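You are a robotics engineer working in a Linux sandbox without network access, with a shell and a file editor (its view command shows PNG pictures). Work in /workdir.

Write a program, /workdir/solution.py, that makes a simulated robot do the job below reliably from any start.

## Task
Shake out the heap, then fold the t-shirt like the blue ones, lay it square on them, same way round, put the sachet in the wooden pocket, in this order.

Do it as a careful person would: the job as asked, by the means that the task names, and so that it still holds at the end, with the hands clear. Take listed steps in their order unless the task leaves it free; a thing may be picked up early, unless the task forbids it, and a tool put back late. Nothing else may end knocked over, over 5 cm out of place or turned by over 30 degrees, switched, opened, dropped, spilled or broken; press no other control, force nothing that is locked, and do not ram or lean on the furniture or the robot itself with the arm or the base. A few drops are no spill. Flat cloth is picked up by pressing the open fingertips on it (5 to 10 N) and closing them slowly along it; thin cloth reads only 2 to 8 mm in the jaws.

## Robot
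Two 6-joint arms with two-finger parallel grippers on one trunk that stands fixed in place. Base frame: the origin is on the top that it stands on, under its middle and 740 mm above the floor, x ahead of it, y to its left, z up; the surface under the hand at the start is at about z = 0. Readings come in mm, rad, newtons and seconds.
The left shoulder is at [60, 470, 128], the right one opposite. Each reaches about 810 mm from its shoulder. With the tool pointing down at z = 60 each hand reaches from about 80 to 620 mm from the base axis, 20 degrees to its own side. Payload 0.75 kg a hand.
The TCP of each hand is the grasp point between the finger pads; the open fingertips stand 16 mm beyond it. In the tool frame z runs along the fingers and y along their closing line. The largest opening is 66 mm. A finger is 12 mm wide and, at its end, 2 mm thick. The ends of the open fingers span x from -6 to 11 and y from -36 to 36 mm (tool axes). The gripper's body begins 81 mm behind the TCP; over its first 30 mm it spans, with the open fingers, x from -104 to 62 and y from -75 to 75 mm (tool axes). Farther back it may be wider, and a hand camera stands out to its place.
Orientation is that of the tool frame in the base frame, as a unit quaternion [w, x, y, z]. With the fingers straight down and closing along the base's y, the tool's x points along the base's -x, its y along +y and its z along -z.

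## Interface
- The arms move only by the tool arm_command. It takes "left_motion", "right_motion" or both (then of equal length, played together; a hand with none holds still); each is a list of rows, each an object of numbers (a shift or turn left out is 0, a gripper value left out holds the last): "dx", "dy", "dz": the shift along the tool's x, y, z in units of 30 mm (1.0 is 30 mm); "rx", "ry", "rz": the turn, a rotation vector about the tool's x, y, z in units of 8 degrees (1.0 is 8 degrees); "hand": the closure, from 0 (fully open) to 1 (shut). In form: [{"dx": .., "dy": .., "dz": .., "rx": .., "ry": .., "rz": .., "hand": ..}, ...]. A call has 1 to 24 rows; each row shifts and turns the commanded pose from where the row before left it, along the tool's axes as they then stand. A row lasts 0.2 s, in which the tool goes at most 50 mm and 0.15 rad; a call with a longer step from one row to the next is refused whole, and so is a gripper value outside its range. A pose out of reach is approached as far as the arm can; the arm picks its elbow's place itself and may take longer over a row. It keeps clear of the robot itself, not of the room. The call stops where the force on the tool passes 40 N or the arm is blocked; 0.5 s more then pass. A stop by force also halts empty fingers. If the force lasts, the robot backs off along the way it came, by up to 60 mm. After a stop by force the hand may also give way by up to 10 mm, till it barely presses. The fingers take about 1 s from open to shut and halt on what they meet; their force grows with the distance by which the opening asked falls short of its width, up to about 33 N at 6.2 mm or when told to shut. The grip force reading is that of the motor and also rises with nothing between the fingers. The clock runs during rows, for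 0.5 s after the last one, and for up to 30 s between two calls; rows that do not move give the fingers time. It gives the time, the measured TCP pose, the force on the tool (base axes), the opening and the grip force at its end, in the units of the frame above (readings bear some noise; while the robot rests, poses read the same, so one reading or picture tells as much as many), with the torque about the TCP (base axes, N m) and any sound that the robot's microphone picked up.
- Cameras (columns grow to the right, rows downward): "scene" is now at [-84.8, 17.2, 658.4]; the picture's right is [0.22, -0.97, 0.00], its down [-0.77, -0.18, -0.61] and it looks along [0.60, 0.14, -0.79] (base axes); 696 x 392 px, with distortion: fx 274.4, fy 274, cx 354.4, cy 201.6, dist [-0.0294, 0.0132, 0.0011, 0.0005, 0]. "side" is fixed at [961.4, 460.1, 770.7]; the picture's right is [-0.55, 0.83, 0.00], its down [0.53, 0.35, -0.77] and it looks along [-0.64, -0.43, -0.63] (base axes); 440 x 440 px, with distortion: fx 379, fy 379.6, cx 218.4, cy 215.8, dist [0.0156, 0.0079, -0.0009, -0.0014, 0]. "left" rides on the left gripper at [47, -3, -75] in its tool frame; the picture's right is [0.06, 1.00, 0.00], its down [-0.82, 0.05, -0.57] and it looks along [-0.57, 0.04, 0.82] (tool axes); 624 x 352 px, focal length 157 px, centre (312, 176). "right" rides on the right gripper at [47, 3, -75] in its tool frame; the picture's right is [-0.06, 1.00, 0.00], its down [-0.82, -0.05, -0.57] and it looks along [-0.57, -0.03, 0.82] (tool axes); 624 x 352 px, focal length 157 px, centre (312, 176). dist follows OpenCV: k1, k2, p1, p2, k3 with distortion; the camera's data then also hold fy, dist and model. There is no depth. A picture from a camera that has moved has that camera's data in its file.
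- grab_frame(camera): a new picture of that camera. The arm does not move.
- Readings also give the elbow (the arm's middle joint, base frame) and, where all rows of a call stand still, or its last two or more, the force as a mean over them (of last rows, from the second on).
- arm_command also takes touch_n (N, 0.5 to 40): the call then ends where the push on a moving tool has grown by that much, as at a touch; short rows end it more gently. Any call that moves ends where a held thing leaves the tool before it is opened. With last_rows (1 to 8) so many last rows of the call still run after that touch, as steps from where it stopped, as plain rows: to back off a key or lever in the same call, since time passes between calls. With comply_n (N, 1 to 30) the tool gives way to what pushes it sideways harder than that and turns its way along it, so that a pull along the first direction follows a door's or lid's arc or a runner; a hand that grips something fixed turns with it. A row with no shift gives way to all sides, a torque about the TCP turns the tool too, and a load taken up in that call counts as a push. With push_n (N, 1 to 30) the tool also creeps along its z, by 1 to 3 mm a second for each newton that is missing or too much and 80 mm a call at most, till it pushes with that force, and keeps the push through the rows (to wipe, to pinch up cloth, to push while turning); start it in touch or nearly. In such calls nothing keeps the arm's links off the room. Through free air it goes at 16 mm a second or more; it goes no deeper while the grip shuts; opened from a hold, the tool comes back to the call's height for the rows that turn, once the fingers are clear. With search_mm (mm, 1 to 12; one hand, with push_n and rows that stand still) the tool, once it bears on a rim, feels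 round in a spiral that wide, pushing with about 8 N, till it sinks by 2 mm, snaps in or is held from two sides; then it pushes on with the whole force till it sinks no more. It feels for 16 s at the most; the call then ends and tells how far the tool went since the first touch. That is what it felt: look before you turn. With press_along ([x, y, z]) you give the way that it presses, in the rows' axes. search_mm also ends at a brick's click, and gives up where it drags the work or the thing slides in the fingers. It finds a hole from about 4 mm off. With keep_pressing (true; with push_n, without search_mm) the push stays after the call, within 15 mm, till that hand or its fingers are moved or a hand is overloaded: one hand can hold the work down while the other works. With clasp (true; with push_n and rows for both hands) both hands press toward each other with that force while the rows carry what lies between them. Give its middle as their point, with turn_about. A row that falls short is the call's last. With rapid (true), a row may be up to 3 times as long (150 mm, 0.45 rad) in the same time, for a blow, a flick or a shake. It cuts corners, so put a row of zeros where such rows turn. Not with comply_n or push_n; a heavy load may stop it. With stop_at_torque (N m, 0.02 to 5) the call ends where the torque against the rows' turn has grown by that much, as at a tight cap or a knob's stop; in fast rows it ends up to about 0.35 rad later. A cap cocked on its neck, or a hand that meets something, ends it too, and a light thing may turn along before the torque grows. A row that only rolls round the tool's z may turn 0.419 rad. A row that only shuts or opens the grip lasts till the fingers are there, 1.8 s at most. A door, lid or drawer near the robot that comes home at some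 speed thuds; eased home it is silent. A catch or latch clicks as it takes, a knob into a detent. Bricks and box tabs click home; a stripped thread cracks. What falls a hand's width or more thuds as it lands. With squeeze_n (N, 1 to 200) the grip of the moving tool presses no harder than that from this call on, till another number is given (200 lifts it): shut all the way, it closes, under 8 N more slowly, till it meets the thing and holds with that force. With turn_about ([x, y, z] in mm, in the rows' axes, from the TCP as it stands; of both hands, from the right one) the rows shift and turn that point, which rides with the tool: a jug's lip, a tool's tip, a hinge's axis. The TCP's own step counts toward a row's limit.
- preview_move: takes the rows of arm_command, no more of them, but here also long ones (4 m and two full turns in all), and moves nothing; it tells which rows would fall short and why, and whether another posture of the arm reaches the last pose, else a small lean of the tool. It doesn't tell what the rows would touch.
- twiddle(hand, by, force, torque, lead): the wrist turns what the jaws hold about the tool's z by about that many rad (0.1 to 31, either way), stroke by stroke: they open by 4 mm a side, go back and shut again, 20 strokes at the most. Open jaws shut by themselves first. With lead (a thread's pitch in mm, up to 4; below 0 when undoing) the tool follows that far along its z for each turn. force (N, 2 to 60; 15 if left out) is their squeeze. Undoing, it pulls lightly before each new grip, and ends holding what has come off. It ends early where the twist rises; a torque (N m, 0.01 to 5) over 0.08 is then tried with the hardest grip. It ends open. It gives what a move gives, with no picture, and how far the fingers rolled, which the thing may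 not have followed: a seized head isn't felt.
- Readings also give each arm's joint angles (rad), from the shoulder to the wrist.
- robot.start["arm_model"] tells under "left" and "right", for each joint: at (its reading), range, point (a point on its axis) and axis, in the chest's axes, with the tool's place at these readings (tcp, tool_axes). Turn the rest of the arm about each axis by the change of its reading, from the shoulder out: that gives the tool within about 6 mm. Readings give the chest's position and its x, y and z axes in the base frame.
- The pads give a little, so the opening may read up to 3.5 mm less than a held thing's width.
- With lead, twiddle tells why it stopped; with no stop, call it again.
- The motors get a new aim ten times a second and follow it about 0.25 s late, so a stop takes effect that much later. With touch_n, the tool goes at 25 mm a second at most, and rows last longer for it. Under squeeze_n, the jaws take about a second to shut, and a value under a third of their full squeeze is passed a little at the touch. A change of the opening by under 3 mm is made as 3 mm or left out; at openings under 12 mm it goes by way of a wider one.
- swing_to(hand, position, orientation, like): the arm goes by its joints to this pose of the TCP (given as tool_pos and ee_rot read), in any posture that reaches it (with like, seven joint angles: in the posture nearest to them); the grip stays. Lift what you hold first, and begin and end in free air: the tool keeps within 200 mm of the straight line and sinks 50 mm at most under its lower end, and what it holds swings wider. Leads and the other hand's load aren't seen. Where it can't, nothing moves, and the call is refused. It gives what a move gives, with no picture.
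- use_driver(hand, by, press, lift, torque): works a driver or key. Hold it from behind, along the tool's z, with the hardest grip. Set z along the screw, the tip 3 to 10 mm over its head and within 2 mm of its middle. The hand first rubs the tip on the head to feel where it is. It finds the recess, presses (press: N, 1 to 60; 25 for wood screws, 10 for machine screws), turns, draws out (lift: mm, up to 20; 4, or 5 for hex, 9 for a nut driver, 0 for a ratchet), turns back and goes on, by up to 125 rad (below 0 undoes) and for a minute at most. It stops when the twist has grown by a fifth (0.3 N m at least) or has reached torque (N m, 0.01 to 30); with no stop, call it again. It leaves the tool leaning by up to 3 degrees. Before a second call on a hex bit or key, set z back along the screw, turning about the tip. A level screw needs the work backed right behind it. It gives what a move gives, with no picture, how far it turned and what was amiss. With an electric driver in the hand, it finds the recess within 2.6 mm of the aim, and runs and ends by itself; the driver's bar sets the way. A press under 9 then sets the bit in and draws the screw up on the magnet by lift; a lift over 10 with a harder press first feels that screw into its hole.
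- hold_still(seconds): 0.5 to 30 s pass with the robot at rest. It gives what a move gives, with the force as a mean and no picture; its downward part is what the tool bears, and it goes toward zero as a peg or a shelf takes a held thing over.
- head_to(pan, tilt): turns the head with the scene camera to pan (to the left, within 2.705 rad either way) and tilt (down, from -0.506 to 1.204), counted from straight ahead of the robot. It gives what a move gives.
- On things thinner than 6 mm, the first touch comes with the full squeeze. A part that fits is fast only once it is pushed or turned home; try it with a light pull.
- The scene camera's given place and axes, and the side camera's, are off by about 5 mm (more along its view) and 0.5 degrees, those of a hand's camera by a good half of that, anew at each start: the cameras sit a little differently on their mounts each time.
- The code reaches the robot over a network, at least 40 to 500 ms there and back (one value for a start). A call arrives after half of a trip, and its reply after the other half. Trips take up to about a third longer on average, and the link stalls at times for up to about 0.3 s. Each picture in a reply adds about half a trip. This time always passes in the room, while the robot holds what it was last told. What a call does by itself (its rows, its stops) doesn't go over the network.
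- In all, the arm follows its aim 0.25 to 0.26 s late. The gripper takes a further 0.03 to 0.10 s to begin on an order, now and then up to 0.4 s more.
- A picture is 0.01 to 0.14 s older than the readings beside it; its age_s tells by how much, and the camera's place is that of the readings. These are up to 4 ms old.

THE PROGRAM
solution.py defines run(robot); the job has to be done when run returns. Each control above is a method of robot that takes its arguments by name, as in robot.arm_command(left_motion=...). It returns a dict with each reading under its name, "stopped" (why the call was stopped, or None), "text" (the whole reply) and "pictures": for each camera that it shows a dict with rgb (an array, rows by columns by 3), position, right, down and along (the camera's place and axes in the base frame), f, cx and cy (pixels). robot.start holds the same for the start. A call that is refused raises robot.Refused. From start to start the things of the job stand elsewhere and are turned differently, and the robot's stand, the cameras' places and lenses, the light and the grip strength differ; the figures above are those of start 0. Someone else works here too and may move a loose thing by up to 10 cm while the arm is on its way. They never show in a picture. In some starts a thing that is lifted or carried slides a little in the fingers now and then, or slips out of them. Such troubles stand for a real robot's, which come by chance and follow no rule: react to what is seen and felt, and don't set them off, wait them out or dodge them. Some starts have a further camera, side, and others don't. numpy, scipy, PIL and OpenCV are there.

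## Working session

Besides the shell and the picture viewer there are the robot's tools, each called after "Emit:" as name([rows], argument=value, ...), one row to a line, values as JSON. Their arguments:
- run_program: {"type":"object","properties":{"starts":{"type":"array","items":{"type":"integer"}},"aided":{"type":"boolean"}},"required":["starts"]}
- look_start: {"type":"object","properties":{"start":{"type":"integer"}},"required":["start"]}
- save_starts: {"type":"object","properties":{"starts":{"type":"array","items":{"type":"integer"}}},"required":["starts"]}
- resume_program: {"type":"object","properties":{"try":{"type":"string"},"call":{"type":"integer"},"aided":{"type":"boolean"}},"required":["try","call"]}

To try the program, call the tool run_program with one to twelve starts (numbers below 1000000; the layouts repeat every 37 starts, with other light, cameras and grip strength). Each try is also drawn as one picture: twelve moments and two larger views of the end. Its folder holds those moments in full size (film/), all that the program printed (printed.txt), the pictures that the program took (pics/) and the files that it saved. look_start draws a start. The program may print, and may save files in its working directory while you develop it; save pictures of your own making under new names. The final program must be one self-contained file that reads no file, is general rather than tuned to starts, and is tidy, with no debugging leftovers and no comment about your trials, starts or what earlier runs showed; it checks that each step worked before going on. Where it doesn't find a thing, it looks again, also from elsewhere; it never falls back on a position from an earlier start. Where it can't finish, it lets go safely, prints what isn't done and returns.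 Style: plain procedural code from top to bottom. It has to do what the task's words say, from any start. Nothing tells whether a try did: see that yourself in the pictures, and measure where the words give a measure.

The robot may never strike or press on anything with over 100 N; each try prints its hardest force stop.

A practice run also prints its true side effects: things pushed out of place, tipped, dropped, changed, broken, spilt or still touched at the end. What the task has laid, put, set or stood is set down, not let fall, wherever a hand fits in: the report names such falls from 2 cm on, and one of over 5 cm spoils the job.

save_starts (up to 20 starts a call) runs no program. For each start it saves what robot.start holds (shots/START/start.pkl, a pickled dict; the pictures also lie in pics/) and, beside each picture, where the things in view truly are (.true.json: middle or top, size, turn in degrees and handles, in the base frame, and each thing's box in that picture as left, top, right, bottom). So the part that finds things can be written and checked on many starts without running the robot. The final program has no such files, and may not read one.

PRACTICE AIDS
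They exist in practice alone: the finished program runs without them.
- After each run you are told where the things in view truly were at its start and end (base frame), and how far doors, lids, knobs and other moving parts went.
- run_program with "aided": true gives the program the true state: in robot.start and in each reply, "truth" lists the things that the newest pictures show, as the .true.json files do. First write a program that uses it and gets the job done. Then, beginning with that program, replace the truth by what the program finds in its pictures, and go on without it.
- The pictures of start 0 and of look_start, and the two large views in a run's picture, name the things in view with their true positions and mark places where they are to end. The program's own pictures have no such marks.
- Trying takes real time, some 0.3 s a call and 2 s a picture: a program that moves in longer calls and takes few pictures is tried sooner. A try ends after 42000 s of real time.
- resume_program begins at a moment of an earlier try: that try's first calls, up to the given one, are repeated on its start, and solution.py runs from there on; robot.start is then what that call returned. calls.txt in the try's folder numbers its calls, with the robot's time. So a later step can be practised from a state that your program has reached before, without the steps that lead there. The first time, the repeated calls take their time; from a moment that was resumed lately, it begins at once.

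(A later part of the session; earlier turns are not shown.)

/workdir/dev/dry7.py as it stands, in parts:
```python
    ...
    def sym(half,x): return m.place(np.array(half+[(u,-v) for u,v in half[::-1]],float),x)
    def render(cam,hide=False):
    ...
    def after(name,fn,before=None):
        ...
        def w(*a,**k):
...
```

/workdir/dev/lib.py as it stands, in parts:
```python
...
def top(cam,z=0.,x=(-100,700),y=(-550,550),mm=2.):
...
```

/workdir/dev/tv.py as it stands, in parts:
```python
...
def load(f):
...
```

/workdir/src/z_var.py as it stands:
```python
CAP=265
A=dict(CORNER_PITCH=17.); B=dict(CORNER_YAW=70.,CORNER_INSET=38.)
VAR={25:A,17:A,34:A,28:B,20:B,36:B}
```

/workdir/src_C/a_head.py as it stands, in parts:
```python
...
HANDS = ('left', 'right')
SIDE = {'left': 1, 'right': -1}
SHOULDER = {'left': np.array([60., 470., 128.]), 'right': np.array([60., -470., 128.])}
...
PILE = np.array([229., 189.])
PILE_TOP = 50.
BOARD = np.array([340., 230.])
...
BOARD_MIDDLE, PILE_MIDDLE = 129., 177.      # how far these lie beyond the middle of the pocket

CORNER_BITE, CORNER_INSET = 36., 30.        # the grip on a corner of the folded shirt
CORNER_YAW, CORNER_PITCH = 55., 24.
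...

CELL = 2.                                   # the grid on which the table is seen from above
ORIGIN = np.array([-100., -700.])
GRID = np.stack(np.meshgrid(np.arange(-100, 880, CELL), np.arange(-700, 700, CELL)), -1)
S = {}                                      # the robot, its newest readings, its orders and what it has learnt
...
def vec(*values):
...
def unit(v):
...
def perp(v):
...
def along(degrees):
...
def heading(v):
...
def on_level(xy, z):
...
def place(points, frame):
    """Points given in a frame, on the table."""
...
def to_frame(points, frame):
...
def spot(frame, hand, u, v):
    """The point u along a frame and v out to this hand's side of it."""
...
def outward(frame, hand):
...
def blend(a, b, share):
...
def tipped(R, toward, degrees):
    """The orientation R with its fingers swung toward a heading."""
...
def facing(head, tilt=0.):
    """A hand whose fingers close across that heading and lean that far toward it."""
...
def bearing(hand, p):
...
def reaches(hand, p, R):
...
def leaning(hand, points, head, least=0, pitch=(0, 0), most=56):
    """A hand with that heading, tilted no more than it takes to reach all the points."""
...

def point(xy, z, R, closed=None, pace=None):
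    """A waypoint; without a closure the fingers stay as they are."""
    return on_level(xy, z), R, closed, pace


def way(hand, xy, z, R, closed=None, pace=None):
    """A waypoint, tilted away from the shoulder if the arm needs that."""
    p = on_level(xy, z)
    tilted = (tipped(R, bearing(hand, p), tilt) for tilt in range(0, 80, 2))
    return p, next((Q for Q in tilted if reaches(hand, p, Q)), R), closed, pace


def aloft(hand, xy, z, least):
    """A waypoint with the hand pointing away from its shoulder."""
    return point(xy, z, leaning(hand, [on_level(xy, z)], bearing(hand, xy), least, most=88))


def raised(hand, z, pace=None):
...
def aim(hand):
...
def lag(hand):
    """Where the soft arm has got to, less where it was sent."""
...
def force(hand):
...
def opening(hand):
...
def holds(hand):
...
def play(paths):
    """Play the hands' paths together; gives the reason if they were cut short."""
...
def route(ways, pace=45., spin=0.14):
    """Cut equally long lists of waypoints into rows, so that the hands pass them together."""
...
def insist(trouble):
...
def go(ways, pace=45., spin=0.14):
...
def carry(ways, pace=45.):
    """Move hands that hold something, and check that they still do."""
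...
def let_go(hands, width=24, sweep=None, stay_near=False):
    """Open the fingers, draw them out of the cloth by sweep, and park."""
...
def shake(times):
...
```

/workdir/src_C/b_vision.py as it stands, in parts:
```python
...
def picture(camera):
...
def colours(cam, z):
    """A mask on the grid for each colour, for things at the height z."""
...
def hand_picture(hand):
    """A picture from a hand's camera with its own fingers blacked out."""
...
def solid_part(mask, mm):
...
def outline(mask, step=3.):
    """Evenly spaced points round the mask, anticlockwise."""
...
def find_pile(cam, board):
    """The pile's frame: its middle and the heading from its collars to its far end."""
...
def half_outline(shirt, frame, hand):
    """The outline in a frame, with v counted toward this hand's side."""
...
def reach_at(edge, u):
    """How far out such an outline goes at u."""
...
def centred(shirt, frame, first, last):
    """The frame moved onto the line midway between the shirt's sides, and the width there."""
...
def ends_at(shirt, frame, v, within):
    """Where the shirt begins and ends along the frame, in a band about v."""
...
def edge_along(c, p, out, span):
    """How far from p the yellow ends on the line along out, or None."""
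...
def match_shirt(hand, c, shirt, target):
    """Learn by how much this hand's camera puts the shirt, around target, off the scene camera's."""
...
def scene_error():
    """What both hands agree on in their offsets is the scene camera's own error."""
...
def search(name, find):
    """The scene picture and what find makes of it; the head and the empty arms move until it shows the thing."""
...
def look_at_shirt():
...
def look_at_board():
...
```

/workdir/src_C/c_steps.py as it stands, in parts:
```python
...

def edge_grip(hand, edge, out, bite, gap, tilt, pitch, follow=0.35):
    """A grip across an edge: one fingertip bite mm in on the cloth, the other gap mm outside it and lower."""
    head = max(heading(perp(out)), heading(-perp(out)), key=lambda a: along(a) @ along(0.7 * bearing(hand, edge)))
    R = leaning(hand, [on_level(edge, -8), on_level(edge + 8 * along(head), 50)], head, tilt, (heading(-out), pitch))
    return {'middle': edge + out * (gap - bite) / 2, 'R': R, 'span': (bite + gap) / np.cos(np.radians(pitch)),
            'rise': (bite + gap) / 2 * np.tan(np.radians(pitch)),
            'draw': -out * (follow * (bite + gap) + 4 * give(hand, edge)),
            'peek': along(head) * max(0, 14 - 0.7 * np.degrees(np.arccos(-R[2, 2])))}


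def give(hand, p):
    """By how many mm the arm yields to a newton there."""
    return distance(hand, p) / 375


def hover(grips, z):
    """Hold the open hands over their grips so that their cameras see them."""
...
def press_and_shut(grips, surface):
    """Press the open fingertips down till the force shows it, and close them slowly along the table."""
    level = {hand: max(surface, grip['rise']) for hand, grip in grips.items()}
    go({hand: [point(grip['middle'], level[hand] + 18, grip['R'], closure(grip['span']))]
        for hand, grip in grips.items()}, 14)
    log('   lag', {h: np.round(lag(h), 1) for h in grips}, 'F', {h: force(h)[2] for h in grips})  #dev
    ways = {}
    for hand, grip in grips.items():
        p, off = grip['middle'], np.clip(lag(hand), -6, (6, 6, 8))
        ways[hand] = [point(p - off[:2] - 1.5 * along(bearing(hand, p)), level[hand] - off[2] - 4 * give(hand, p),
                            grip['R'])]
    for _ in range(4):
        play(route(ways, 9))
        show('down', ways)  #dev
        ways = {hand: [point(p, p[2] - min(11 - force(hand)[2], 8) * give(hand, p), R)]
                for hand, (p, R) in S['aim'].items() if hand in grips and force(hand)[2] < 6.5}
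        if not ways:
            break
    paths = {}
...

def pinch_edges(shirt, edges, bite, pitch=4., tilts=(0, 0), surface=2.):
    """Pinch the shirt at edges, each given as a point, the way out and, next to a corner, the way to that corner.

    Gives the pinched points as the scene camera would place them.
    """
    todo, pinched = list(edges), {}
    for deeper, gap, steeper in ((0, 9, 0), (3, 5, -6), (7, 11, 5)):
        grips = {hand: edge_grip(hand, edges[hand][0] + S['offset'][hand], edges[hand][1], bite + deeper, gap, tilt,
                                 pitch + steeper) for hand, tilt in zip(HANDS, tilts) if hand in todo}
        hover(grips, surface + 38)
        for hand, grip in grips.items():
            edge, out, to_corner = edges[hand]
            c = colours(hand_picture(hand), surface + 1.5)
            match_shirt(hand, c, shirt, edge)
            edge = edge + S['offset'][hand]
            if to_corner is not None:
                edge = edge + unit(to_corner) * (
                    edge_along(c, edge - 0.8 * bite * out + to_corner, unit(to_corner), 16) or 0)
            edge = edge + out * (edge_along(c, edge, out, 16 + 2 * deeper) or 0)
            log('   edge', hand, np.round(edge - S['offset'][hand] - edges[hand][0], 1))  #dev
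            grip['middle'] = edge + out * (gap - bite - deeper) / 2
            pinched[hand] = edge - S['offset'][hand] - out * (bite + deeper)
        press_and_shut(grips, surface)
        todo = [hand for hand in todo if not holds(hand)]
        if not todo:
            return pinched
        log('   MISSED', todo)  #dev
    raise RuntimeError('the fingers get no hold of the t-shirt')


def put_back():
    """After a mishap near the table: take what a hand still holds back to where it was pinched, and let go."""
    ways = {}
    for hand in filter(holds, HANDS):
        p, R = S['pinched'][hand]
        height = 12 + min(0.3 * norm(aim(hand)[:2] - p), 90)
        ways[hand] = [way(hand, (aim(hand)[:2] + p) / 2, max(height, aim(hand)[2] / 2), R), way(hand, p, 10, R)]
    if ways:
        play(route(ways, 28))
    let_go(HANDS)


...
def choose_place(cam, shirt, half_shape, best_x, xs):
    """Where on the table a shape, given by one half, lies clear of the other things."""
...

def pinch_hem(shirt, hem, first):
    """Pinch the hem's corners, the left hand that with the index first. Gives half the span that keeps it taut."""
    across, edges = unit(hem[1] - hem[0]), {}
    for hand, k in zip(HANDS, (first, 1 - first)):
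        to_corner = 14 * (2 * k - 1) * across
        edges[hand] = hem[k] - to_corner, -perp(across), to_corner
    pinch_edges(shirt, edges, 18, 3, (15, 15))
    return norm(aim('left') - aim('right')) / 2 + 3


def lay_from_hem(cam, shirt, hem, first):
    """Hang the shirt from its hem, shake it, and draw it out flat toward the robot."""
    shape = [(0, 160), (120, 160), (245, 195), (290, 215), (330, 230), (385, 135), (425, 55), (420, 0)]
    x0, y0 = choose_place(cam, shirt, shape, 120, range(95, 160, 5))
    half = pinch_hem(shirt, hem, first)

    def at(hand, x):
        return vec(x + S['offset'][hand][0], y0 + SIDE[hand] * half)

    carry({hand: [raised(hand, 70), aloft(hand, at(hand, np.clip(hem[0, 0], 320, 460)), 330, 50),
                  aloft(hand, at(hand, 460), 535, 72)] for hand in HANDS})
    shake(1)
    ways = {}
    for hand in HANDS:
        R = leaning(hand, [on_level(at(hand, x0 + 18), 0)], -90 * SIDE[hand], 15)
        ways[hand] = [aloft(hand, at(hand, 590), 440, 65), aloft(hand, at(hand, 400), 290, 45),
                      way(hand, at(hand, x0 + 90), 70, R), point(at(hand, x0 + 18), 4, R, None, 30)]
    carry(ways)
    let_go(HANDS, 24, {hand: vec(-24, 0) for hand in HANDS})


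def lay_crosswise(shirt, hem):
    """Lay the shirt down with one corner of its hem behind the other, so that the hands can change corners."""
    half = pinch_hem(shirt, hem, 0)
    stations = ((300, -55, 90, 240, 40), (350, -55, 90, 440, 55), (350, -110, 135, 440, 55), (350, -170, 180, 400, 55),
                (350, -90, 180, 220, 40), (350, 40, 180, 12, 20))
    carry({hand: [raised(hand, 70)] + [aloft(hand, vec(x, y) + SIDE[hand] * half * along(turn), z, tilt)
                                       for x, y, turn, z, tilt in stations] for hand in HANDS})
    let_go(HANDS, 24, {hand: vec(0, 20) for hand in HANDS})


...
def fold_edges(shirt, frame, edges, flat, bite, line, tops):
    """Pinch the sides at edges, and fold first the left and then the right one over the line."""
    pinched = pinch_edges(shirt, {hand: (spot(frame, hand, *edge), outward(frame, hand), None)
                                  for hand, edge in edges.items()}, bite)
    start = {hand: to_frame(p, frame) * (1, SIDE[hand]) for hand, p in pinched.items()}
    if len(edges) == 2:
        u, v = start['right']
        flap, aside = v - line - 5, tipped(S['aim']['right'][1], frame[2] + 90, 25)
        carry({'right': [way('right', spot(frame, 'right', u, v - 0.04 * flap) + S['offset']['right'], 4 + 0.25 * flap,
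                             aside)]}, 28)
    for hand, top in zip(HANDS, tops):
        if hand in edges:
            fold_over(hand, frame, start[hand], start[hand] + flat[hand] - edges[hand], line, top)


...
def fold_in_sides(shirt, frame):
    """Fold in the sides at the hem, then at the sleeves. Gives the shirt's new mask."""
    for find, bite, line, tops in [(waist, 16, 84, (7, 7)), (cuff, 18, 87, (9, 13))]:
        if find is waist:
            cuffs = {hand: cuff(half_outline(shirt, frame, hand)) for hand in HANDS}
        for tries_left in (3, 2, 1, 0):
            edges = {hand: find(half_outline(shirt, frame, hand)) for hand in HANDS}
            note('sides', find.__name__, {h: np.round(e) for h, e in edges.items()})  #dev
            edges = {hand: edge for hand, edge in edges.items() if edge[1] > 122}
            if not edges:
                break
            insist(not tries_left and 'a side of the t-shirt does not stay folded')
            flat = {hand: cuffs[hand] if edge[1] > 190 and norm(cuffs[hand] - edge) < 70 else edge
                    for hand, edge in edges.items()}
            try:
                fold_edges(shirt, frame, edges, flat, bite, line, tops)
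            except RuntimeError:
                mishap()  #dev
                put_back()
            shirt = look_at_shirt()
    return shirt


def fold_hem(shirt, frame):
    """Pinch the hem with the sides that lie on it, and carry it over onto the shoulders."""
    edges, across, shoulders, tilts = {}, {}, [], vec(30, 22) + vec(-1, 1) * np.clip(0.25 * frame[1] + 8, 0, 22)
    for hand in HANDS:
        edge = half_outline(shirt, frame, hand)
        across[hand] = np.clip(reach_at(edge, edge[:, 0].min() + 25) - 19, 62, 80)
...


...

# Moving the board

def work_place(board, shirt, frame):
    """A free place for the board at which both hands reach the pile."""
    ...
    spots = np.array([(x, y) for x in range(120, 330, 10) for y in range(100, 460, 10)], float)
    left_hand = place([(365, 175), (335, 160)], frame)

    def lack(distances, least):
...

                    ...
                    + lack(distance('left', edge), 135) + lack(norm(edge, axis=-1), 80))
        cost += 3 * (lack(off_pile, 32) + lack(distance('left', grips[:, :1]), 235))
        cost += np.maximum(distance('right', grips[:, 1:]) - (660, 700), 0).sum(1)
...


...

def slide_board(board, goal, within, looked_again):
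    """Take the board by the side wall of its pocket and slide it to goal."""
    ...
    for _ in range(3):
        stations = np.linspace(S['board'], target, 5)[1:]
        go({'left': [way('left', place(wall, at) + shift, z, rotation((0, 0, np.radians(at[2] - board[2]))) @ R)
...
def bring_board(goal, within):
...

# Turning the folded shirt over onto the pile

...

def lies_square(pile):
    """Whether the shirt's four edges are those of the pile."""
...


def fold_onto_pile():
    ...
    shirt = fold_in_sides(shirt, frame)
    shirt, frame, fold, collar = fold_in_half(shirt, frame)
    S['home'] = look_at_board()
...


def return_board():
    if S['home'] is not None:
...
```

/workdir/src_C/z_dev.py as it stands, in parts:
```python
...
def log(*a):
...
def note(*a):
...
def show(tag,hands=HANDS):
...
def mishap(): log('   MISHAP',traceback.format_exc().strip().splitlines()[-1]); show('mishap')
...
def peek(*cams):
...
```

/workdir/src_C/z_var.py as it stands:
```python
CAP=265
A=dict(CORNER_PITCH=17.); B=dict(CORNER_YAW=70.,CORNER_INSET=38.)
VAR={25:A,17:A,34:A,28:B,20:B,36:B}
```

View /workdir/view/m.png

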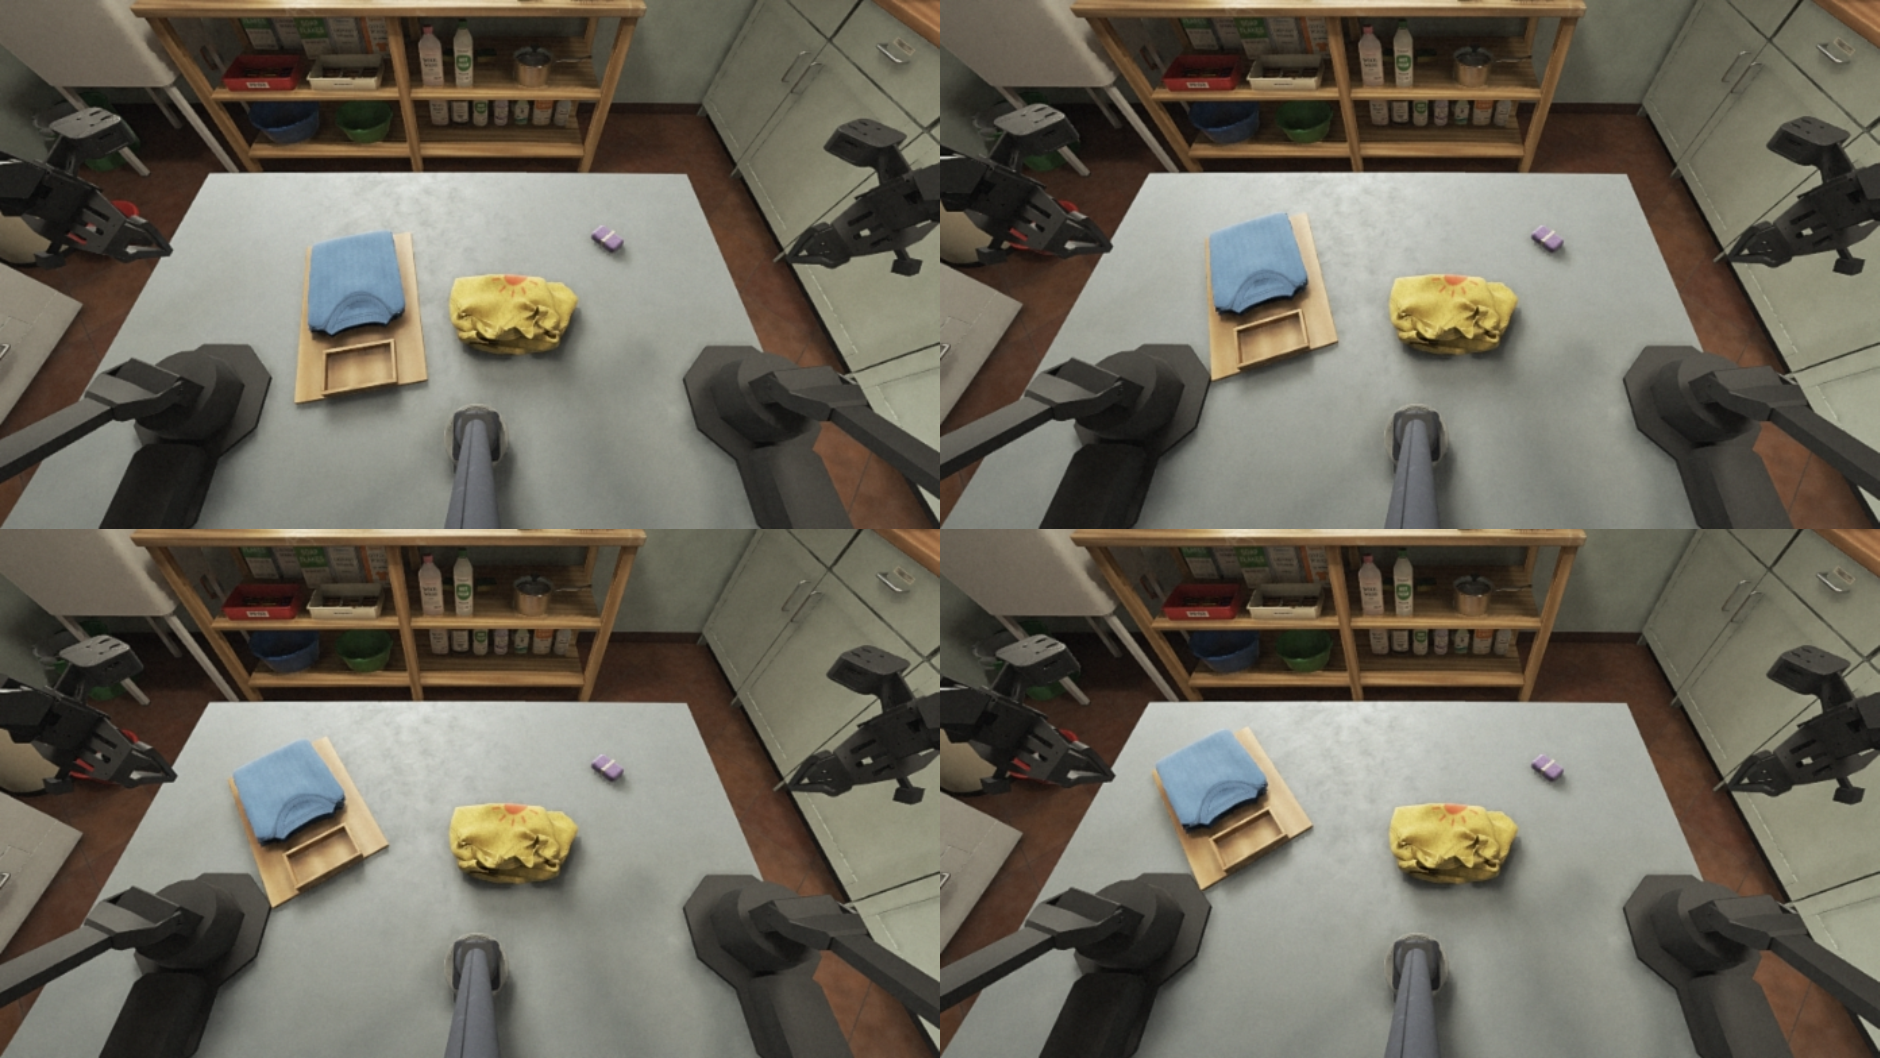

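```bash
cd /workdir; cat dev/dry7.py; cat dev/tv.py | head -30; python3 - <<'E'
import sys; sys.path.insert(0,'/workdir/dev')
from tv import *
c=load('runs/018_start25/pics/146_scene.png')
im=top(c,8,(-80,320),(250,650),0.5)[:,:,::-1]
cv2.imwrite('view/m.png',im)
E
```

```text
"""dry run of solution.py (dev build) in a painted world; checks reach, rows, clearances"""
import sys,glob,os,traceback; sys.path.insert(0,'/workdir/dev')
from fake import *
from tv import load
import cv2
from multiprocessing import Pool
FLAT=[(0,158),(248,158),(245,195),(330,230),(385,135),(425,55),(412,0)]
def one(n):
    out=[]; spec=importlib.util.spec_from_file_location('sol','/workdir/solution.py'); m=importlib.util.module_from_spec(spec); spec.loader.exec_module(m)
    f=Fake(n); f.st['text']=''; vec=m.vec; T={t['name']:t for t in f.start['truth']}
    for h in m.HANDS: f.st[h+'_grip_force']=30; f.st[h+'_force']=[0,0,11]
    keys=os.environ.get('K','reach,STOP,MISHAP,Trace,not found,MISSED,AGAIN').split(',')
    def lg(*a):
        s=' '.join(map(str,a))
        if any(k in s for k in keys): out.append(s)
    m.log=lg; m.peek=lambda *a:None
    real=f.start['pictures']['scene']; table=m.find_table(real); b=T['linen board']
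    pk=T.get('wooden pocket'); a=(pk['yaw']-90) if pk else b['yaw']-90; a=(a+90)%180-90
    W=dict(board=vec(*(np.array(b['centre'][:2])-129*m.along(a)),a),shirt=np.array(T['yellow t-shirt']['corners'])[:,:2],z=4,sachet=vec(*T['sachet']['centre'][:2],T['sachet']['yaw']),front=False)
    table=cv2.fillConvexPoly(np.zeros(table.shape,np.uint8),cv2.convexHull(m.cells(np.vstack([m.GRID[table],[[-50,400],[-50,-380]]])).astype(np.int32)),1)>0
    m.S['table']=table; hs=m.find_shirt(real)
    if hs is not None and hs.sum()*4>24000: W['shirt']=m.outline(hs,8.)
    def sym(half,x): return m.place(np.array(half+[(u,-v) for u,v in half[::-1]],float),x)
    def render(cam,hide=False):
        H,Wd=cam['rgb'].shape[:2]; v,u=np.indices((H,Wd)); d=((u-cam['cx'])/cam['f'])[...,None]*cam['right']+((v-cam['cy'])/cam['f'])[...,None]*cam['down']+cam['along']
        img=np.full((H,Wd,3),(40,30,25),np.uint8)
        def paint(mask,z,col):
            t=(z-cam['position'][2])/np.minimum(d[...,2],-1e-3); c=m.cells(cam['position']+d*t[...,None]).astype(np.float32)
            img[(cv2.remap(mask.astype(np.uint8),c,None,cv2.INTER_NEAREST)>0)&(t>0)]=col
        poly=lambda P:cv2.fillPoly(np.zeros(table.shape,np.uint8),[(m.cells(P)*16).round().astype(np.int32)],1,shift=4)
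        paint(table,0,(170,170,168)); paint(poly(sym([(-41,115),(299,115)],W['board'])),4,(215,165,115))
        pile=vec(*m.place((177,-2),W['board']),W['board'][2])
        for z in(10,26,42): paint(poly(sym([(-112,48),(-88,90),(100,89),(110,78)],pile)),z,(120,160,215))
        if not hide:
            P=sym([(-112,48),(-88,95),(110,95)],pile) if W['z']>50 else W['shirt']; paint(poly(P),W['z'],(225,205,80))
            if W['front']: paint(m.around(m.place((280,0),W['x']),17),4,(230,110,80))
        paint(poly(sym([(-32,21),(32,21)],W['sachet'])),11,(130,100,170)); cam['rgb']=img; return cam
    def grab(camera):
        f.t+=0.2
        if camera=='scene':
            pan,tilt=m.S['view']; al=vec(np.cos(pan)*np.cos(tilt),np.sin(pan)*np.cos(tilt),-np.sin(tilt)); ri=vec(np.sin(pan),-np.cos(pan),0)
            if W.get('sliding'): W['board']=m.S['board']
            cam=dict(rgb=real['rgb'],position=np.array(real['position']),along=al,right=ri,down=np.cross(al,ri),f=274.,cx=354.,cy=201.); return {'pictures':{camera:render(cam)}}
        p,R=m.measured(camera); s=m.SIDE[camera]
        cam=dict(rgb=np.zeros((352,624,3)),position=p+R@vec(47,-3*s,-91),right=R@vec(.06*s,1,0),down=R@vec(-.82,.05*s,-.57),along=R@vec(-.57,.04*s,.82),f=157.,cx=312.,cy=176.)
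        return {'pictures':{camera:render(cam,m.holds(camera) and m.S['squeeze']!=9)}}
    f.grab_frame=grab; times=[]
    def after(name,fn,before=None):
        g=getattr(m,name)
        def w(*a,**k):
            if before: before(*a)
            W['step']=name; r=g(*a,**k); fn(*a); times.append(f'{name}:{f.t:.0f}'); return r
        setattr(m,name,w)
    cp=m.choose_place
    def choose(*a): W['at']=cp(*a); return W['at']
    m.choose_place=choose
    after('spread_heap',lambda *a:W.update(shirt=sym([(0,158),(248,158),(310,215),(315,0)],vec(W['at'][0]+320,W['at'][1],180))))
    after('draw_nearer',lambda *a:W.update(shirt=W['shirt']+(-80,-80)))
    flip=[bool(os.environ.get('FLIP'))]
    def laid(*a): W['x']=vec(*W['at'],0); W.update(shirt=sym(FLAT,W['x']),front=flip[0]); flip[0]=False
    after('lay_from_hem',laid)
    after('lay_crosswise',lambda *a:W.update(front=False,shirt=sym([(0,158),(248,158),(260,0)],vec(350,58,-90))))
    after('fold_edges',lambda *a:W.update(shirt=sym([(0,94),(100,94)]+FLAT[1:] if a[4]==16 else [(0,94),(400,94),(425,55),(412,0)],W['x'])))
    after('fold_hem',lambda *a:W.update(shirt=sym([(203,94),(400,94),(425,55),(412,0)],W['x'])))
    after('slide_board',lambda *a:W.update(sliding=False),lambda *a:W.update(sliding=True))
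    after('lift_corners',lambda *a:None); after('lay_on_pile',lambda *a:W.update(z=64))
    after('take_sachet',lambda *a:None); after('hand_across',lambda *a:W.update(sachet=vec(265,15,0))); after('put_in_pocket',lambda *a:W.update(sachet=W['board']+(0,0,90)))
    pts=np.array([[x,y,z] for x in(26,46,66) for y in(-22,0,22) for z in(-97,-68)]+[[s*20,t*75,-81] for s in(-1,1) for t in(-1,1)]+[[x,s*25,-81] for s in(-1,1) for x in(-104,-70)]+[[0,0,16],[0,0,-30]],float)
    cmd=f.arm_command; worst={}
    def ac(left_motion=None,right_motion=None,**o):
        for i in range(len(left_motion or right_motion)):
            r=cmd(left_motion and left_motion[i:i+1],right_motion and right_motion[i:i+1],**o); f.t-=0.7; B={}
            def rec(k,d):
                if d<worst.get(k,(1e9,))[0]: worst[k]=(round(float(d)),W.get('step'),round(f.t))
            for h in m.HANDS:
                q=r[h+'_ee_rot']; R=Rot.from_quat([*q[1:],q[0]]).as_matrix(); B[h]=P=np.array(r[h+'_tool_pos'])+pts@R.T
                Q=np.c_[np.abs(m.to_frame(P,W['board'])-(177,0))-m.PILE/2,P[:,2]-max(50,W['z']+14)]
                if not(W.get('step')=='lay_on_pile'): rec('pile',(np.linalg.norm(np.maximum(Q,0),axis=1)+np.minimum(Q.max(1),0)).min() if not W.get('sliding') else 99)
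                rec('table',P[:-2,2].min()); j=m.joints(h,P[-2],R)
                if j is None or j[1]>1.21 or j[2]<0.66 or j[2]>2.95 or abs(j[3])>2.9 or j[4]>2.18 or abs(j[5])>3.05: rec('joint '+h+str(None if j is None else np.round(j,1)) if 0 else 'joint '+h,-1); worst.setdefault('q',None if j is None else np.round(j,2).tolist())
                wr=P[-2]-216*R[:,2]; L=np.linspace(m.SHOULDER[h],wr,30); rec('pole',min(np.linalg.norm(L[:,:2],axis=1).min(),np.linalg.norm(P[:,:2],axis=1).min()))
                if m.S['squeeze']==9 and r[h+'_gripper_width']<=5: f.st[h+'_gripper_width']=r[h+'_gripper_width']=42
            rec('hands',np.linalg.norm(B['left'][:,None]-B['right'],axis=-1).min())
        f.t+=0.7; return r
    f.arm_command=ac; m.CAP=999; m.print=lambda *a:out.append('PRINT '+str(a))
    m.run(f)
    return f"== {n} t={f.t:.0f} {' '.join(times) if os.environ.get('T') else times[-1:]} {worst}\n"+''.join('    '+l[:1500 if 'Trace' in l else 200]+'\n' for l in out[:int(os.environ.get('N',6))])
if __name__=='__main__':
    ns=list(map(int,sys.argv[1:])) or range(37)
    with Pool(min(len(ns),os.cpu_count())) as p:
        for s in p.imap(one,ns): print(s,end='')
"""tv.py [-s size] [-c cams] [-k last] runs... : one row per run; scene pictures as top views"""
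import sys, glob, json, os, argparse, numpy as np, cv2
sys.path.insert(0,'/workdir/dev')
from lib import *
def load(f):
    c=json.load(open(f[:-4]+'.json')); c={k:(np.array(v,float) if isinstance(v,list) else v) for k,v in c.items()}
    c['rgb']=cv2.imread(f)[:,:,::-1].copy(); return c
if __name__=='__main__':
    ap=argparse.ArgumentParser(); ap.add_argument('-s',type=int,default=330); ap.add_argument('-c',default='scene,side'); ap.add_argument('-k',default=':'); ap.add_argument('-o',default='view/m.png'); ap.add_argument('-w',type=int,default=99)
    ap.add_argument('-b',default='20,680,-420,420'); ap.add_argument('--raw',action='store_true'); ap.add_argument('runs',nargs='+'); a=ap.parse_args()
    b=list(map(float,a.b.split(','))); rows=[]
    for r in a.runs:
        fs=[f for f in sorted(glob.glob(f'{r}/pics/*.png')) if '/000_' not in f and f[:-4].split('_')[-1] in a.c.split(',')]
        fs=eval(f'fs[{a.k}]') if ':' in a.k else [fs[int(i)] for i in a.k.split(',') if -len(fs)<=int(i)<len(fs)]
        row=[]
        for f in fs:
            c=load(f); im=top(c,5,(b[0],b[1]),(b[2],b[3]),(b[1]-b[0])/a.s) if 'scene' in f and not a.raw and c['along'][2]<-0.7 else c['rgb']
            im=cv2.resize(im,(int(im.shape[1]*a.s/im.shape[0]),a.s),interpolation=cv2.INTER_AREA)[:,:,::-1].copy()
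            cv2.putText(im,r.rstrip('/').split('start')[-1]+':'+os.path.basename(f)[:3],(4,16),0,0.55,(0,0,255),2); row.append(im)
        for i in range(0,len(row),a.w): rows.append(np.hstack(row[i:i+a.w]))
    if len(rows)>4 and max(r.shape[1] for r in rows)<1000:
        W=max(r.shape[1] for r in rows); k=2000//W; rows=[np.pad(r,((0,0),(0,W-r.shape[1]),(0,0))) for r in rows]; rows=[np.hstack(rows[i:i+k]) for i in range(0,len(rows),k)]
    W=max(r.shape[1] for r in rows)
    cv2.imwrite(a.o,np.vstack([np.pad(r,((0,0),(0,W-r.shape[1]),(0,0))) for r in rows]))
```

View /workdir/view/m.png

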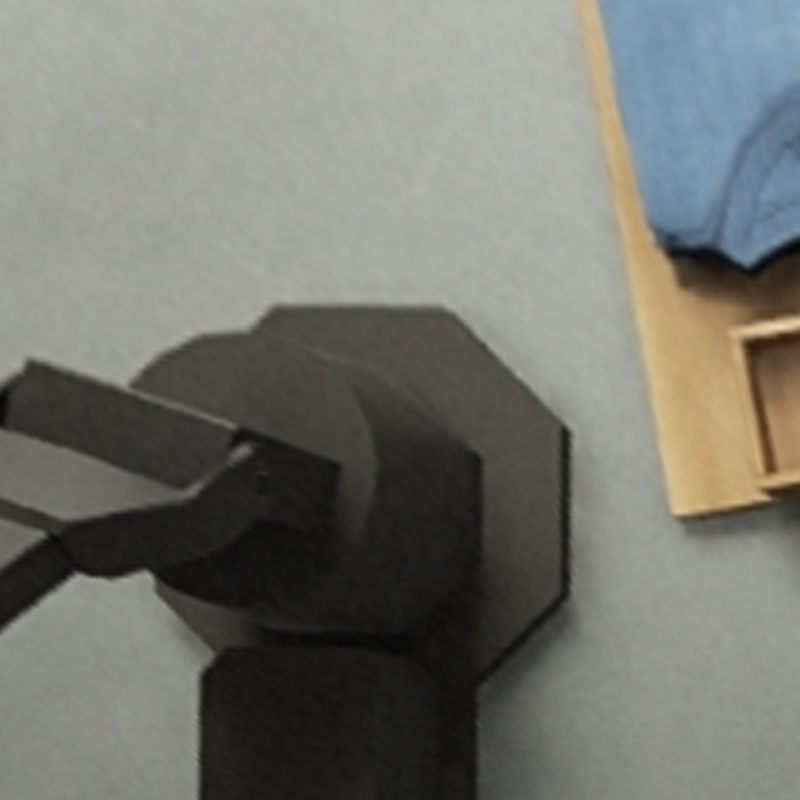

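```bash
cd /workdir; python3 - <<'E'
import re
def sub(s,a,b,new):
    i=s.index(a); j=s.index(b,i); return s[:i]+new+s[j:]
def rep(s,a,b):
    assert s.count(a)==1,(a,s.count(a)); return s.replace(a,b)
h=open('src/a_head.py').read()
h=sub(h,'CORNER_BITE, CORNER_INSET','CELL = 2.','''HEM_GRIP = 17., 17., 45.                    # grips on corners: how far in from the end and the side, and how slanting
SHOULDER_GRIP = 31., 19., 40.
PACKET_GRIP = 26., 22., 40.
SHOULDER_PITCH, SHOULDER_ARC, SHOULDER_LAND = 14., 110., 20.
PACKET_PITCH = 30.
LAY_PITCH, LAY_HEIGHT, LAY_SWEEP = 26., 22., 20.      # the hands as they set it on the pile
FLAT_HANG, CUFF_LINE, CUFF_SHIFT, LENIENT = True, 82., 10., False

''')
h=sub(h,'def way(','def aloft(','''def way(hand, xy, z, R, closed=None, pace=None):
    """A waypoint, tilted away from the shoulder or even drawn toward it if the arm needs that."""
    outwards = bearing(hand, xy)
    poses = ((on_level(xy[:2] - nearer * along(outwards), z), tipped(R, outwards, tilt))
             for nearer in range(0, 60, 6) for tilt in range(0, 80, 2))
    return *next((pose for pose in poses if reaches(hand, *pose)), (on_level(xy, z), R)), closed, pace


''')
h=rep(h,'''def point(xy, z, R''','''def laying(hand, frame, yaw, tilt, pitch):
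    """A hand that holds a near corner of cloth which lies along the frame."""
    return tipped(facing(frame[2] - (90 + yaw) * SIDE[hand], tilt), frame[2] - yaw * SIDE[hand], pitch)


def point(xy, z, R''')
open('src/a_head.py','w').write(h)

c=open('src/c_steps.py').read()
c=sub(c,'def edge_grip(','def give(','''def edge_grip(hand, inner, out, width, tilt, pitch, follow):
    """A grip across an edge: one fingertip at inner on the cloth, the other width mm farther out and lower."""
    middle, slope = inner + out * width / 2, np.tan(np.radians(pitch))
    head = max(heading(perp(out)), heading(-perp(out)), key=lambda a: along(a) @ along(0.7 * bearing(hand, middle)))
    R = leaning(hand, [on_level(middle, -8), on_level(middle + 8 * along(head), 50)], head, tilt,
                (heading(-out), pitch))
    return {'middle': middle, 'R': R, 'span': width * np.hypot(1, slope), 'rise': width / 2 * slope,
            'draw': -out * (follow * width + 4 * give(hand, middle)),
            'peek': along(head) * max(0, 14 - 50 * R[:2, 2] @ along(head)) + 38 * slope * out}


def corner_target(corner, ahead, aside, grip):
    """The target for a pinch at a corner whose edges face ahead and aside."""
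    inner = corner - grip[0] * ahead - grip[1] * aside
    return inner, along(grip[2]) @ (ahead, aside), [(aside, grip[1]), (ahead, grip[0])]


''')
c=rep(c,'''        ways[hand] = [point(p - off[:2] - 1.5 * along(bearing(hand, p)), level[hand] - off[2] - 4 * give(hand, p),
                            grip['R'])]''','''        z = level[hand] - off[2] - 4 * give(hand, p) + 12 * norm(grip['R'][:2, 2])
        ways[hand] = [point(p - off[:2] - 1.5 * along(bearing(hand, p)), z, grip['R'])]''')
c=sub(c,'def pinch_edges(','def put_back(','''def pinch_edges(shirt, targets, pitch=4., tilts=(0, 0), surface=2., follow=0.35):
    """Pinch the shirt next to its outline. Gives the pinched points as the scene camera would place them.

    A target is the inner fingertip's place, the way to the outer one, and the way and distance to each edge close by.
    """
    todo, pinched = list(targets), {}
    for deeper, gap, steeper in ((0, 9, 0), (3, 5, -6), (7, 11, 5)):
        grips = {}
        for hand in todo:
            inner, out, edges = targets[hand]
            width = min(far / max(normal @ out, 0.1) for normal, far in edges) + deeper + gap
            grips[hand] = edge_grip(hand, inner + S['offset'][hand] - deeper * out, out, width,
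                                    tilts[HANDS.index(hand)], pitch + steeper, follow)
        hover(grips, surface + 38)
        for hand, grip in grips.items():
            inner, out, edges = targets[hand]
            c, planned = colours(hand_picture(hand), surface + 1.5), inner + S['offset'][hand]
            match_shirt(hand, c, shirt, inner)
            seen = inner + S['offset'][hand]
            for normal, far in edges:
                log('   edge', hand, edge_along(c, seen + far * normal, normal, 16 + 2 * deeper))  #dev
                seen = seen + normal * (edge_along(c, seen + far * normal, normal, 16 + 2 * deeper) or 0)
            grip['middle'] = grip['middle'] + seen - planned
            pinched[hand] = seen - S['offset'][hand] - deeper * out
        press_and_shut(grips, surface)
        todo = [hand for hand in todo if not holds(hand)]
        if not todo:
            return pinched
        log('   MISSED', todo)  #dev
    raise RuntimeError('the fingers get no hold of the t-shirt')


''')
c=sub(c,'def pinch_hem(','def lay_crosswise(','''def pinch_hem(shirt, hem, first):
    """Pinch the hem's corners, the left hand that with the index first. Gives half the span that keeps it taut."""
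    across = unit(hem[1] - hem[0])
    pinch_edges(shirt, {hand: corner_target(hem[k], -perp(across), (2 * k - 1) * across, HEM_GRIP)
                        for hand, k in zip(HANDS, (first, 1 - first))}, 3, (15, 15))
    log('   hem span', round(norm(aim('left') - aim('right')) / 2 + 3), 'of', round(norm(hem[1] - hem[0]) / 2))  #dev
    return norm(aim('left') - aim('right')) / 2 + 3


def lay_from_hem(cam, shirt, hem, first):
    """Hang the shirt from its hem, shake it, and draw it out flat toward the robot."""
    shape = [(0, 160), (120, 160), (245, 195), (290, 215), (330, 230), (385, 135), (425, 55), (420, 0)]
    x0, y0 = choose_place(cam, shirt, shape, 120, range(95, 160, 5))
    half = pinch_hem(shirt, hem, first)

    def at(hand, x):
        return vec(x + S['offset'][hand][0], y0 + SIDE[hand] * half)

    def held(hand, x, z, tilt):
        if not FLAT_HANG: return aloft(hand, at(hand, x), z, tilt)  #dev
        return way(hand, at(hand, x), z, facing(-90 * SIDE[hand], min(tilt, 45)))

    carry({hand: [raised(hand, 70), held(hand, np.clip(hem[0, 0], 320, 460), 330, 50), held(hand, 460, 535, 72)]
           for hand in HANDS})
    shake(1)
    peek('side'); log('   tension', (force('right') - force('left'))[1] / 2)  #dev
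    ways = {}
    for hand in HANDS:
        R = laying(hand, vec(0, 0, 0), HEM_GRIP[2], 12, 3)
        ways[hand] = [held(hand, 590, 440, 65), held(hand, 400, 290, 45), way(hand, at(hand, x0 + 90), 70, R),
                      way(hand, at(hand, x0 + 18), 4, R, None, 30)]
    carry(ways)
    let_go(HANDS, 24, {hand: 24 * along((180 - HEM_GRIP[2]) * SIDE[hand]) for hand in HANDS})


''')
c=rep(c,'''    pinched = pinch_edges(shirt, {hand: (spot(frame, hand, *edge), outward(frame, hand), None)
                                  for hand, edge in edges.items()}, bite)
''','''    pinched = pinch_edges(shirt, {hand: (spot(frame, hand, u, v - bite), outward(frame, hand),
                                         [(outward(frame, hand), bite)]) for hand, (u, v) in edges.items()})
''')
c=rep(c,'(cuff, 18, 87, (9, 13))','(cuff, 18, CUFF_LINE, (9, 13))')
c=rep(c,'''            flat = {hand: cuffs[hand] if edge[1] > 190''','''            flat = {hand: cuffs[hand] - (CUFF_SHIFT, 0) if edge[1] > 190''')
c=sub(c,'def fold_hem(','# Moving the board','''def end_corners(shirt, frame, end, grip):
    """Targets at the corners of the near (-1) or far (1) end of the shirt, once its sides are folded in."""
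    targets = {}
    for hand in HANDS:
        u = ends_at(shirt, frame, 70 * SIDE[hand], 4)[end > 0]
        v = np.clip(reach_at(half_outline(shirt, frame, hand), u - end * (grip[0] + 8)), 75, 112)
        u = ends_at(shirt, frame, (v - grip[1]) * SIDE[hand], 3)[end > 0]
        log('   corner', hand, round(u), round(v))  #dev
        targets[hand] = corner_target(spot(frame, hand, u, v), end * along(frame[2]), outward(frame, hand), grip)
    return targets


def fold_shoulders(shirt, frame):
    """Pinch both shoulders, draw the shirt clear of the robot's post, and carry them over onto the hem."""
    hem = np.mean([ends_at(shirt, frame, v, 10)[0] for v in (-65, 65)])
    drag = np.clip(160 - place((hem, 0), frame)[0], 0, 50)
    pinched = pinch_edges(shirt, end_corners(shirt, frame, 1, SHOULDER_GRIP), SHOULDER_PITCH, (16, 16), 3., 0.4)
    peek('side')  #dev
    ways = {}
    for hand in HANDS:
        u, v = to_frame(pinched[hand], frame) * (1, SIDE[hand])
        first, last = S['aim'][hand][1], laying(hand, frame, SHOULDER_GRIP[2], 12, SHOULDER_PITCH + 6)
        ways[hand] = []
        for angle in (0, 25, 50, 75, 105, 130, 155, 170, 180):
            back, up = along(angle)
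            share = (1 - back) / 2
            p = spot(frame, hand, drag + u + 8 + (hem + SHOULDER_LAND - u - 8) * share, v + SHOULDER_GRIP[1] - 7)
            ways[hand].append(way(hand, p + S['offset'][hand] * (1 - share) + scene_error() * share,
                                  14 + SHOULDER_ARC * up, tipped(blend(first, last, share),
                                  frame[2] - 90 * SIDE[hand], 12 * up), None, 35 if 0 < angle < 165 else 20))
    log('   hem', round(hem), 'drag', round(drag), {h: np.round(to_frame(pinched[h], frame)) for h in HANDS})  #dev
    carry({hand: w[:5] for hand, w in ways.items()}); peek('side'); ways = {hand: w[5:] for hand, w in ways.items()}  #dev
    carry(ways)
    show('landed'); peek('side')  #dev
    let_go(HANDS, 24, {hand: 22 * along(frame[2] + (180 - SHOULDER_GRIP[2]) * SIDE[hand]) for hand in HANDS})


def fold_in_half(shirt, frame):
    """Gives the folded shirt's mask and frame."""
    frame = centred(shirt, frame, 20, 385)[0]
    note('strip', np.round(frame, 1), ends_at(shirt, frame, 0, 80), [(u, *(round(reach_at(half_outline(shirt, frame, h), u)) for h in HANDS)) for u in range(20, 400, 40)])  #dev
    for _ in range(2):
        try:
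            fold_shoulders(shirt, frame)
        except RuntimeError:
            mishap()  #dev
            put_back()
        shirt = look_at_shirt()
        lengths = [np.ptp(ends_at(shirt, frame, v, 10)) for v in (-55, 55)]
        note('packet', np.round(lengths), np.round(ends_at(shirt, frame, 0, 70)))  #dev
        if all(abs(length - PILE[0]) < 35 for length in lengths):
            near, far = ends_at(shirt, frame, 0, 70)
            return shirt, centred(shirt, frame, near + 30, far - 15)[0]
        insist(min(lengths) < 350 and 'the t-shirt is folded askew')
    raise RuntimeError('the shoulders do not stay on the hem')


''')
c=rep(c,"left_hand = place([(365, 175), (335, 160)], frame)","left_hand = place([(ends_at(shirt, frame, 0, 70)[0] + u, v) for u, v in ((35, 165), (-15, 150))], frame)")
c=rep(c,"lack(off_pile, 32)","lack(off_pile, 22)")
c=rep(c,'''def slide_board(''','''def past_the_foot(board):
    """The board's frame, moved away from the left arm's foot if it is too close to that."""
    foot = to_frame(SHOULDER['left'], board) - (BOARD_MIDDLE, 0)
    gap = np.clip(foot, -BOARD / 2, BOARD / 2) - foot
    return vec(*place(unit(gap) * max(135 - norm(gap), 0), board), board[2])


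def slide_board(''')
c=rep(c,"stations = np.linspace(S['board'], target, 5)[1:]","stations = [*map(past_the_foot, np.linspace(S['board'], target, 2 + int(norm(target - S['board']) / 34))[1:-1]),\n                    target]")
c=sub(c,'# Turning the folded shirt over','def lies_square(','''# Laying the folded shirt on the pile

def hanging(hand, frame):
    return facing(frame[2] - 90 * SIDE[hand], 38)


def stays_behind(frame, first, last):
    """Whether some of the lifted shirt is still on the table between two values of u."""
    u, v = np.moveaxis(to_frame(GRID, frame), -1, 0)
    area = (solid_part(colours(picture('scene'), 3)['yellow'], 4) & (u > first) & (u < last) & (np.abs(v) < 130)).sum()
    log('   behind', area * CELL ** 2, 'w', [opening(h) for h in HANDS], 'T', round((force('right') - force('left'))[1] / 2, 1)); peek('side')  #dev
    return area * CELL ** 2 > 500


def lift_corners(frame):
    """Grip all layers at both near corners and lift till the shirt hangs.

    Gives half the span of the hands, how far the fold is below the fingers and how far the collar ends beyond them.
    """
    for steeper in (0, -8, 5, -14):
        shirt = look_at_shirt()
        near, fold = ends_at(shirt, frame, 0, 70)
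        pinched = pinch_edges(shirt, end_corners(shirt, frame, -1, PACKET_GRIP), PACKET_PITCH + steeper, (6, 6), 5., 0.5)
        peek('side')  #dev
        gripped = np.mean([to_frame(p, frame)[0] for p in pinched.values()])
        low, hang = dict(S['aim']), fold - gripped
        middle = vec(*(aim('left') + aim('right'))[:2] / 2, frame[2])
        span = norm(aim('left') - aim('right')) / 2 + 8

        def lifted(*stations):
            return {hand: [way(hand, spot(middle, hand, u, span), z, blend(low[hand][1], hanging(hand, frame), share))
                           for u, z, share in stations] for hand in HANDS}

        play(route(lifted((6, 40, 0.1), (40, 115, 0.5)), 30))
        if not stays_behind(frame, near - 20, near + 60) and all(map(holds, HANDS)):
            carry(lifted((hang - 75, hang - 10, 1), (hang - 20, PILE_TOP + hang + 50, 1)), 35)
            insist(stays_behind(frame, near - 20, fold) and 'the hem has slipped out of the fingers')
            return span, hang + 6, gripped - near
        log('   SCOOP AGAIN')  #dev
        go(lifted((2, 40, 0.1), (-6, 14, 0)), 25)
        let_go(HANDS, 30, {hand: 20 * along(frame[2] + (180 - PACKET_GRIP[2]) * SIDE[hand]) for hand in HANDS})
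    raise RuntimeError('the fingers do not get all layers of the folded t-shirt')


def lay_on_pile(pile, span, hang, collar):
    """Set the fold of the hanging shirt on the pile's far end, and lay its shoulders toward the robot."""
    end = (collar - hang) / 2
    fold = end + hang
    log('   hang', round(hang), 'collar', round(collar), 'span', round(span), 'pile', np.round(pile, 1))  #dev

    def follow(*stations):
        ways, apart = {}, (lag('left') - lag('right'))[:2] @ outward(pile, 'left') / 2
        for hand, tilt, last_tilt in (('left', 30, 8), ('right', 42, 20)):
            upright = facing(pile[2] - 90 * SIDE[hand], tilt)
            last = laying(hand, pile, PACKET_GRIP[2], last_tilt, LAY_PITCH)
            off = np.clip(lag(hand), -20, 20) * (1, 1, 0.85)
            ways[hand] = [way(hand, spot(pile, hand, u, span + min(apart, 0) + max(apart, 0) / 2) - off[:2],
                              PILE_TOP + z - off[2], blend(upright, last, share), None, pace)
                          for u, z, share, pace in stations]
        carry(ways)
        log('   lag', {h: np.round(lag(h)) for h in HANDS}, 'T', round((force('right') - force('left'))[1] / 2, 1))  #dev

    def arc(angle, slack):
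        up, back = (hang - slack) * along(angle)
        return fold - back, 6 + up, (angle - 15) / 70, 26

    follow((fold + 14, hang + 50, 0, 35), (fold + 14, hang + 30, 0, 12))
    peek('side', 'scene')  #dev
    follow((fold + 10, hang - 12, 0, 15), arc(15, 14))
    follow(arc(35, 12), arc(52, 10))
    follow(arc(70, 7), (end + 8, LAY_HEIGHT + 18, 1, 20))
    follow((end, LAY_HEIGHT, 1, 10))
    show('set')  #dev
    peek('side', 'scene')  #dev
    let_go(HANDS, 28, {hand: LAY_SWEEP * along(pile[2] + (180 - PACKET_GRIP[2]) * SIDE[hand]) for hand in HANDS})


''')
c=sub(c,"    shirt, frame, fold, collar = fold_in_half","def return_board(","""    shirt, frame = fold_in_half(shirt, frame)
    S['home'] = look_at_board()
    board = bring_board(work_place(S['home'], shirt, frame), 22)
    pile = search('pile', lambda cam: find_pile(cam, board))[1]
    hold = lift_corners(frame)
    log('   scene error', np.round(scene_error(), 1))  #dev
    lay_on_pile(pile + on_level(scene_error(), 0), *hold)
    return lies_square(pile)


""")
open('src/c_steps.py','w').write(c)
d=open('dev/dry7.py').read()
d=rep(d,"after('fold_hem',lambda *a:W.update(shirt=sym([(203,94),(400,94),(425,55),(412,0)],W['x'])))","after('fold_shoulders',lambda *a:W.update(shirt=sym([(0,55),(10,94),(218,94)],vec(W['x'][0]+np.clip(160-W['x'][0],0,50)-10,W['x'][1],0))))")
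d=rep(d,"return {'pictures':{camera:render(cam)}}","return {'pictures':{camera:render(cam,m.holds('left') and m.holds('right'))}}")
open('dev/dry7.py','w').write(d)
open('src/z_var.py','w').write('CAP=265\nVAR={}\n')
E
./build.sh dev && time T=1 python3 dev/dry7.py 25 9 34 13
```

```text
1473 /workdir/solution.py
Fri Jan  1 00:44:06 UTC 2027
== 25 t=188 spread_heap:26 lay_from_hem:47 fold_edges:67 fold_edges:90 fold_shoulders:106 slide_board:115 lift_corners:130 lay_on_pile:142 slide_board:151 take_sachet:159 hand_across:168 take_sachet:174 put_in_pocket:188 {'pile': (31, 'spread_heap', 11), 'table': (15, 'spread_heap', 11), 'pole': (61, 'lift_corners', 120), 'hands': (43, 'fold_shoulders', 96)}
== 9 t=190 spread_heap:26 lay_from_hem:47 fold_edges:67 fold_edges:90 fold_shoulders:106 slide_board:116 lift_corners:131 lay_on_pile:143 slide_board:153 take_sachet:162 hand_across:171 take_sachet:177 put_in_pocket:190 {'pile': (24, 'lift_corners', 125), 'table': (18, 'spread_heap', 8), 'pole': (44, 'lift_corners', 121), 'hands': (45, 'lift_corners', 125)}
== 34 t=188 spread_heap:25 lay_from_hem:47 fold_edges:67 fold_edges:90 fold_shoulders:106 slide_board:114 lift_corners:129 lay_on_pile:142 slide_board:150 take_sachet:158 hand_across:168 take_sachet:174 put_in_pocket:188 {'pile': (3, 'spread_heap', 8), 'table': (39, 'fold_shoulders', 97), 'pole': (27, 'lift_corners', 119), 'hands': (44, 'lift_corners', 124)}
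== 13 t=190 spread_heap:26 lay_from_hem:47 fold_edges:67 fold_edges:90 fold_shoulders:106 slide_board:116 lift_corners:130 lay_on_pile:143 slide_board:153 take_sachet:161 hand_across:171 take_sachet:176 put_in_pocket:190 {'pile': (32, 'put_in_pocket', 185), 'table': (32, 'spread_heap', 11), 'pole': (26, 'lift_corners', 121), 'hands': (46, 'lift_corners', 125)}
real	0m27.093s
user	0m47.284s
sys	0m5.637s
```

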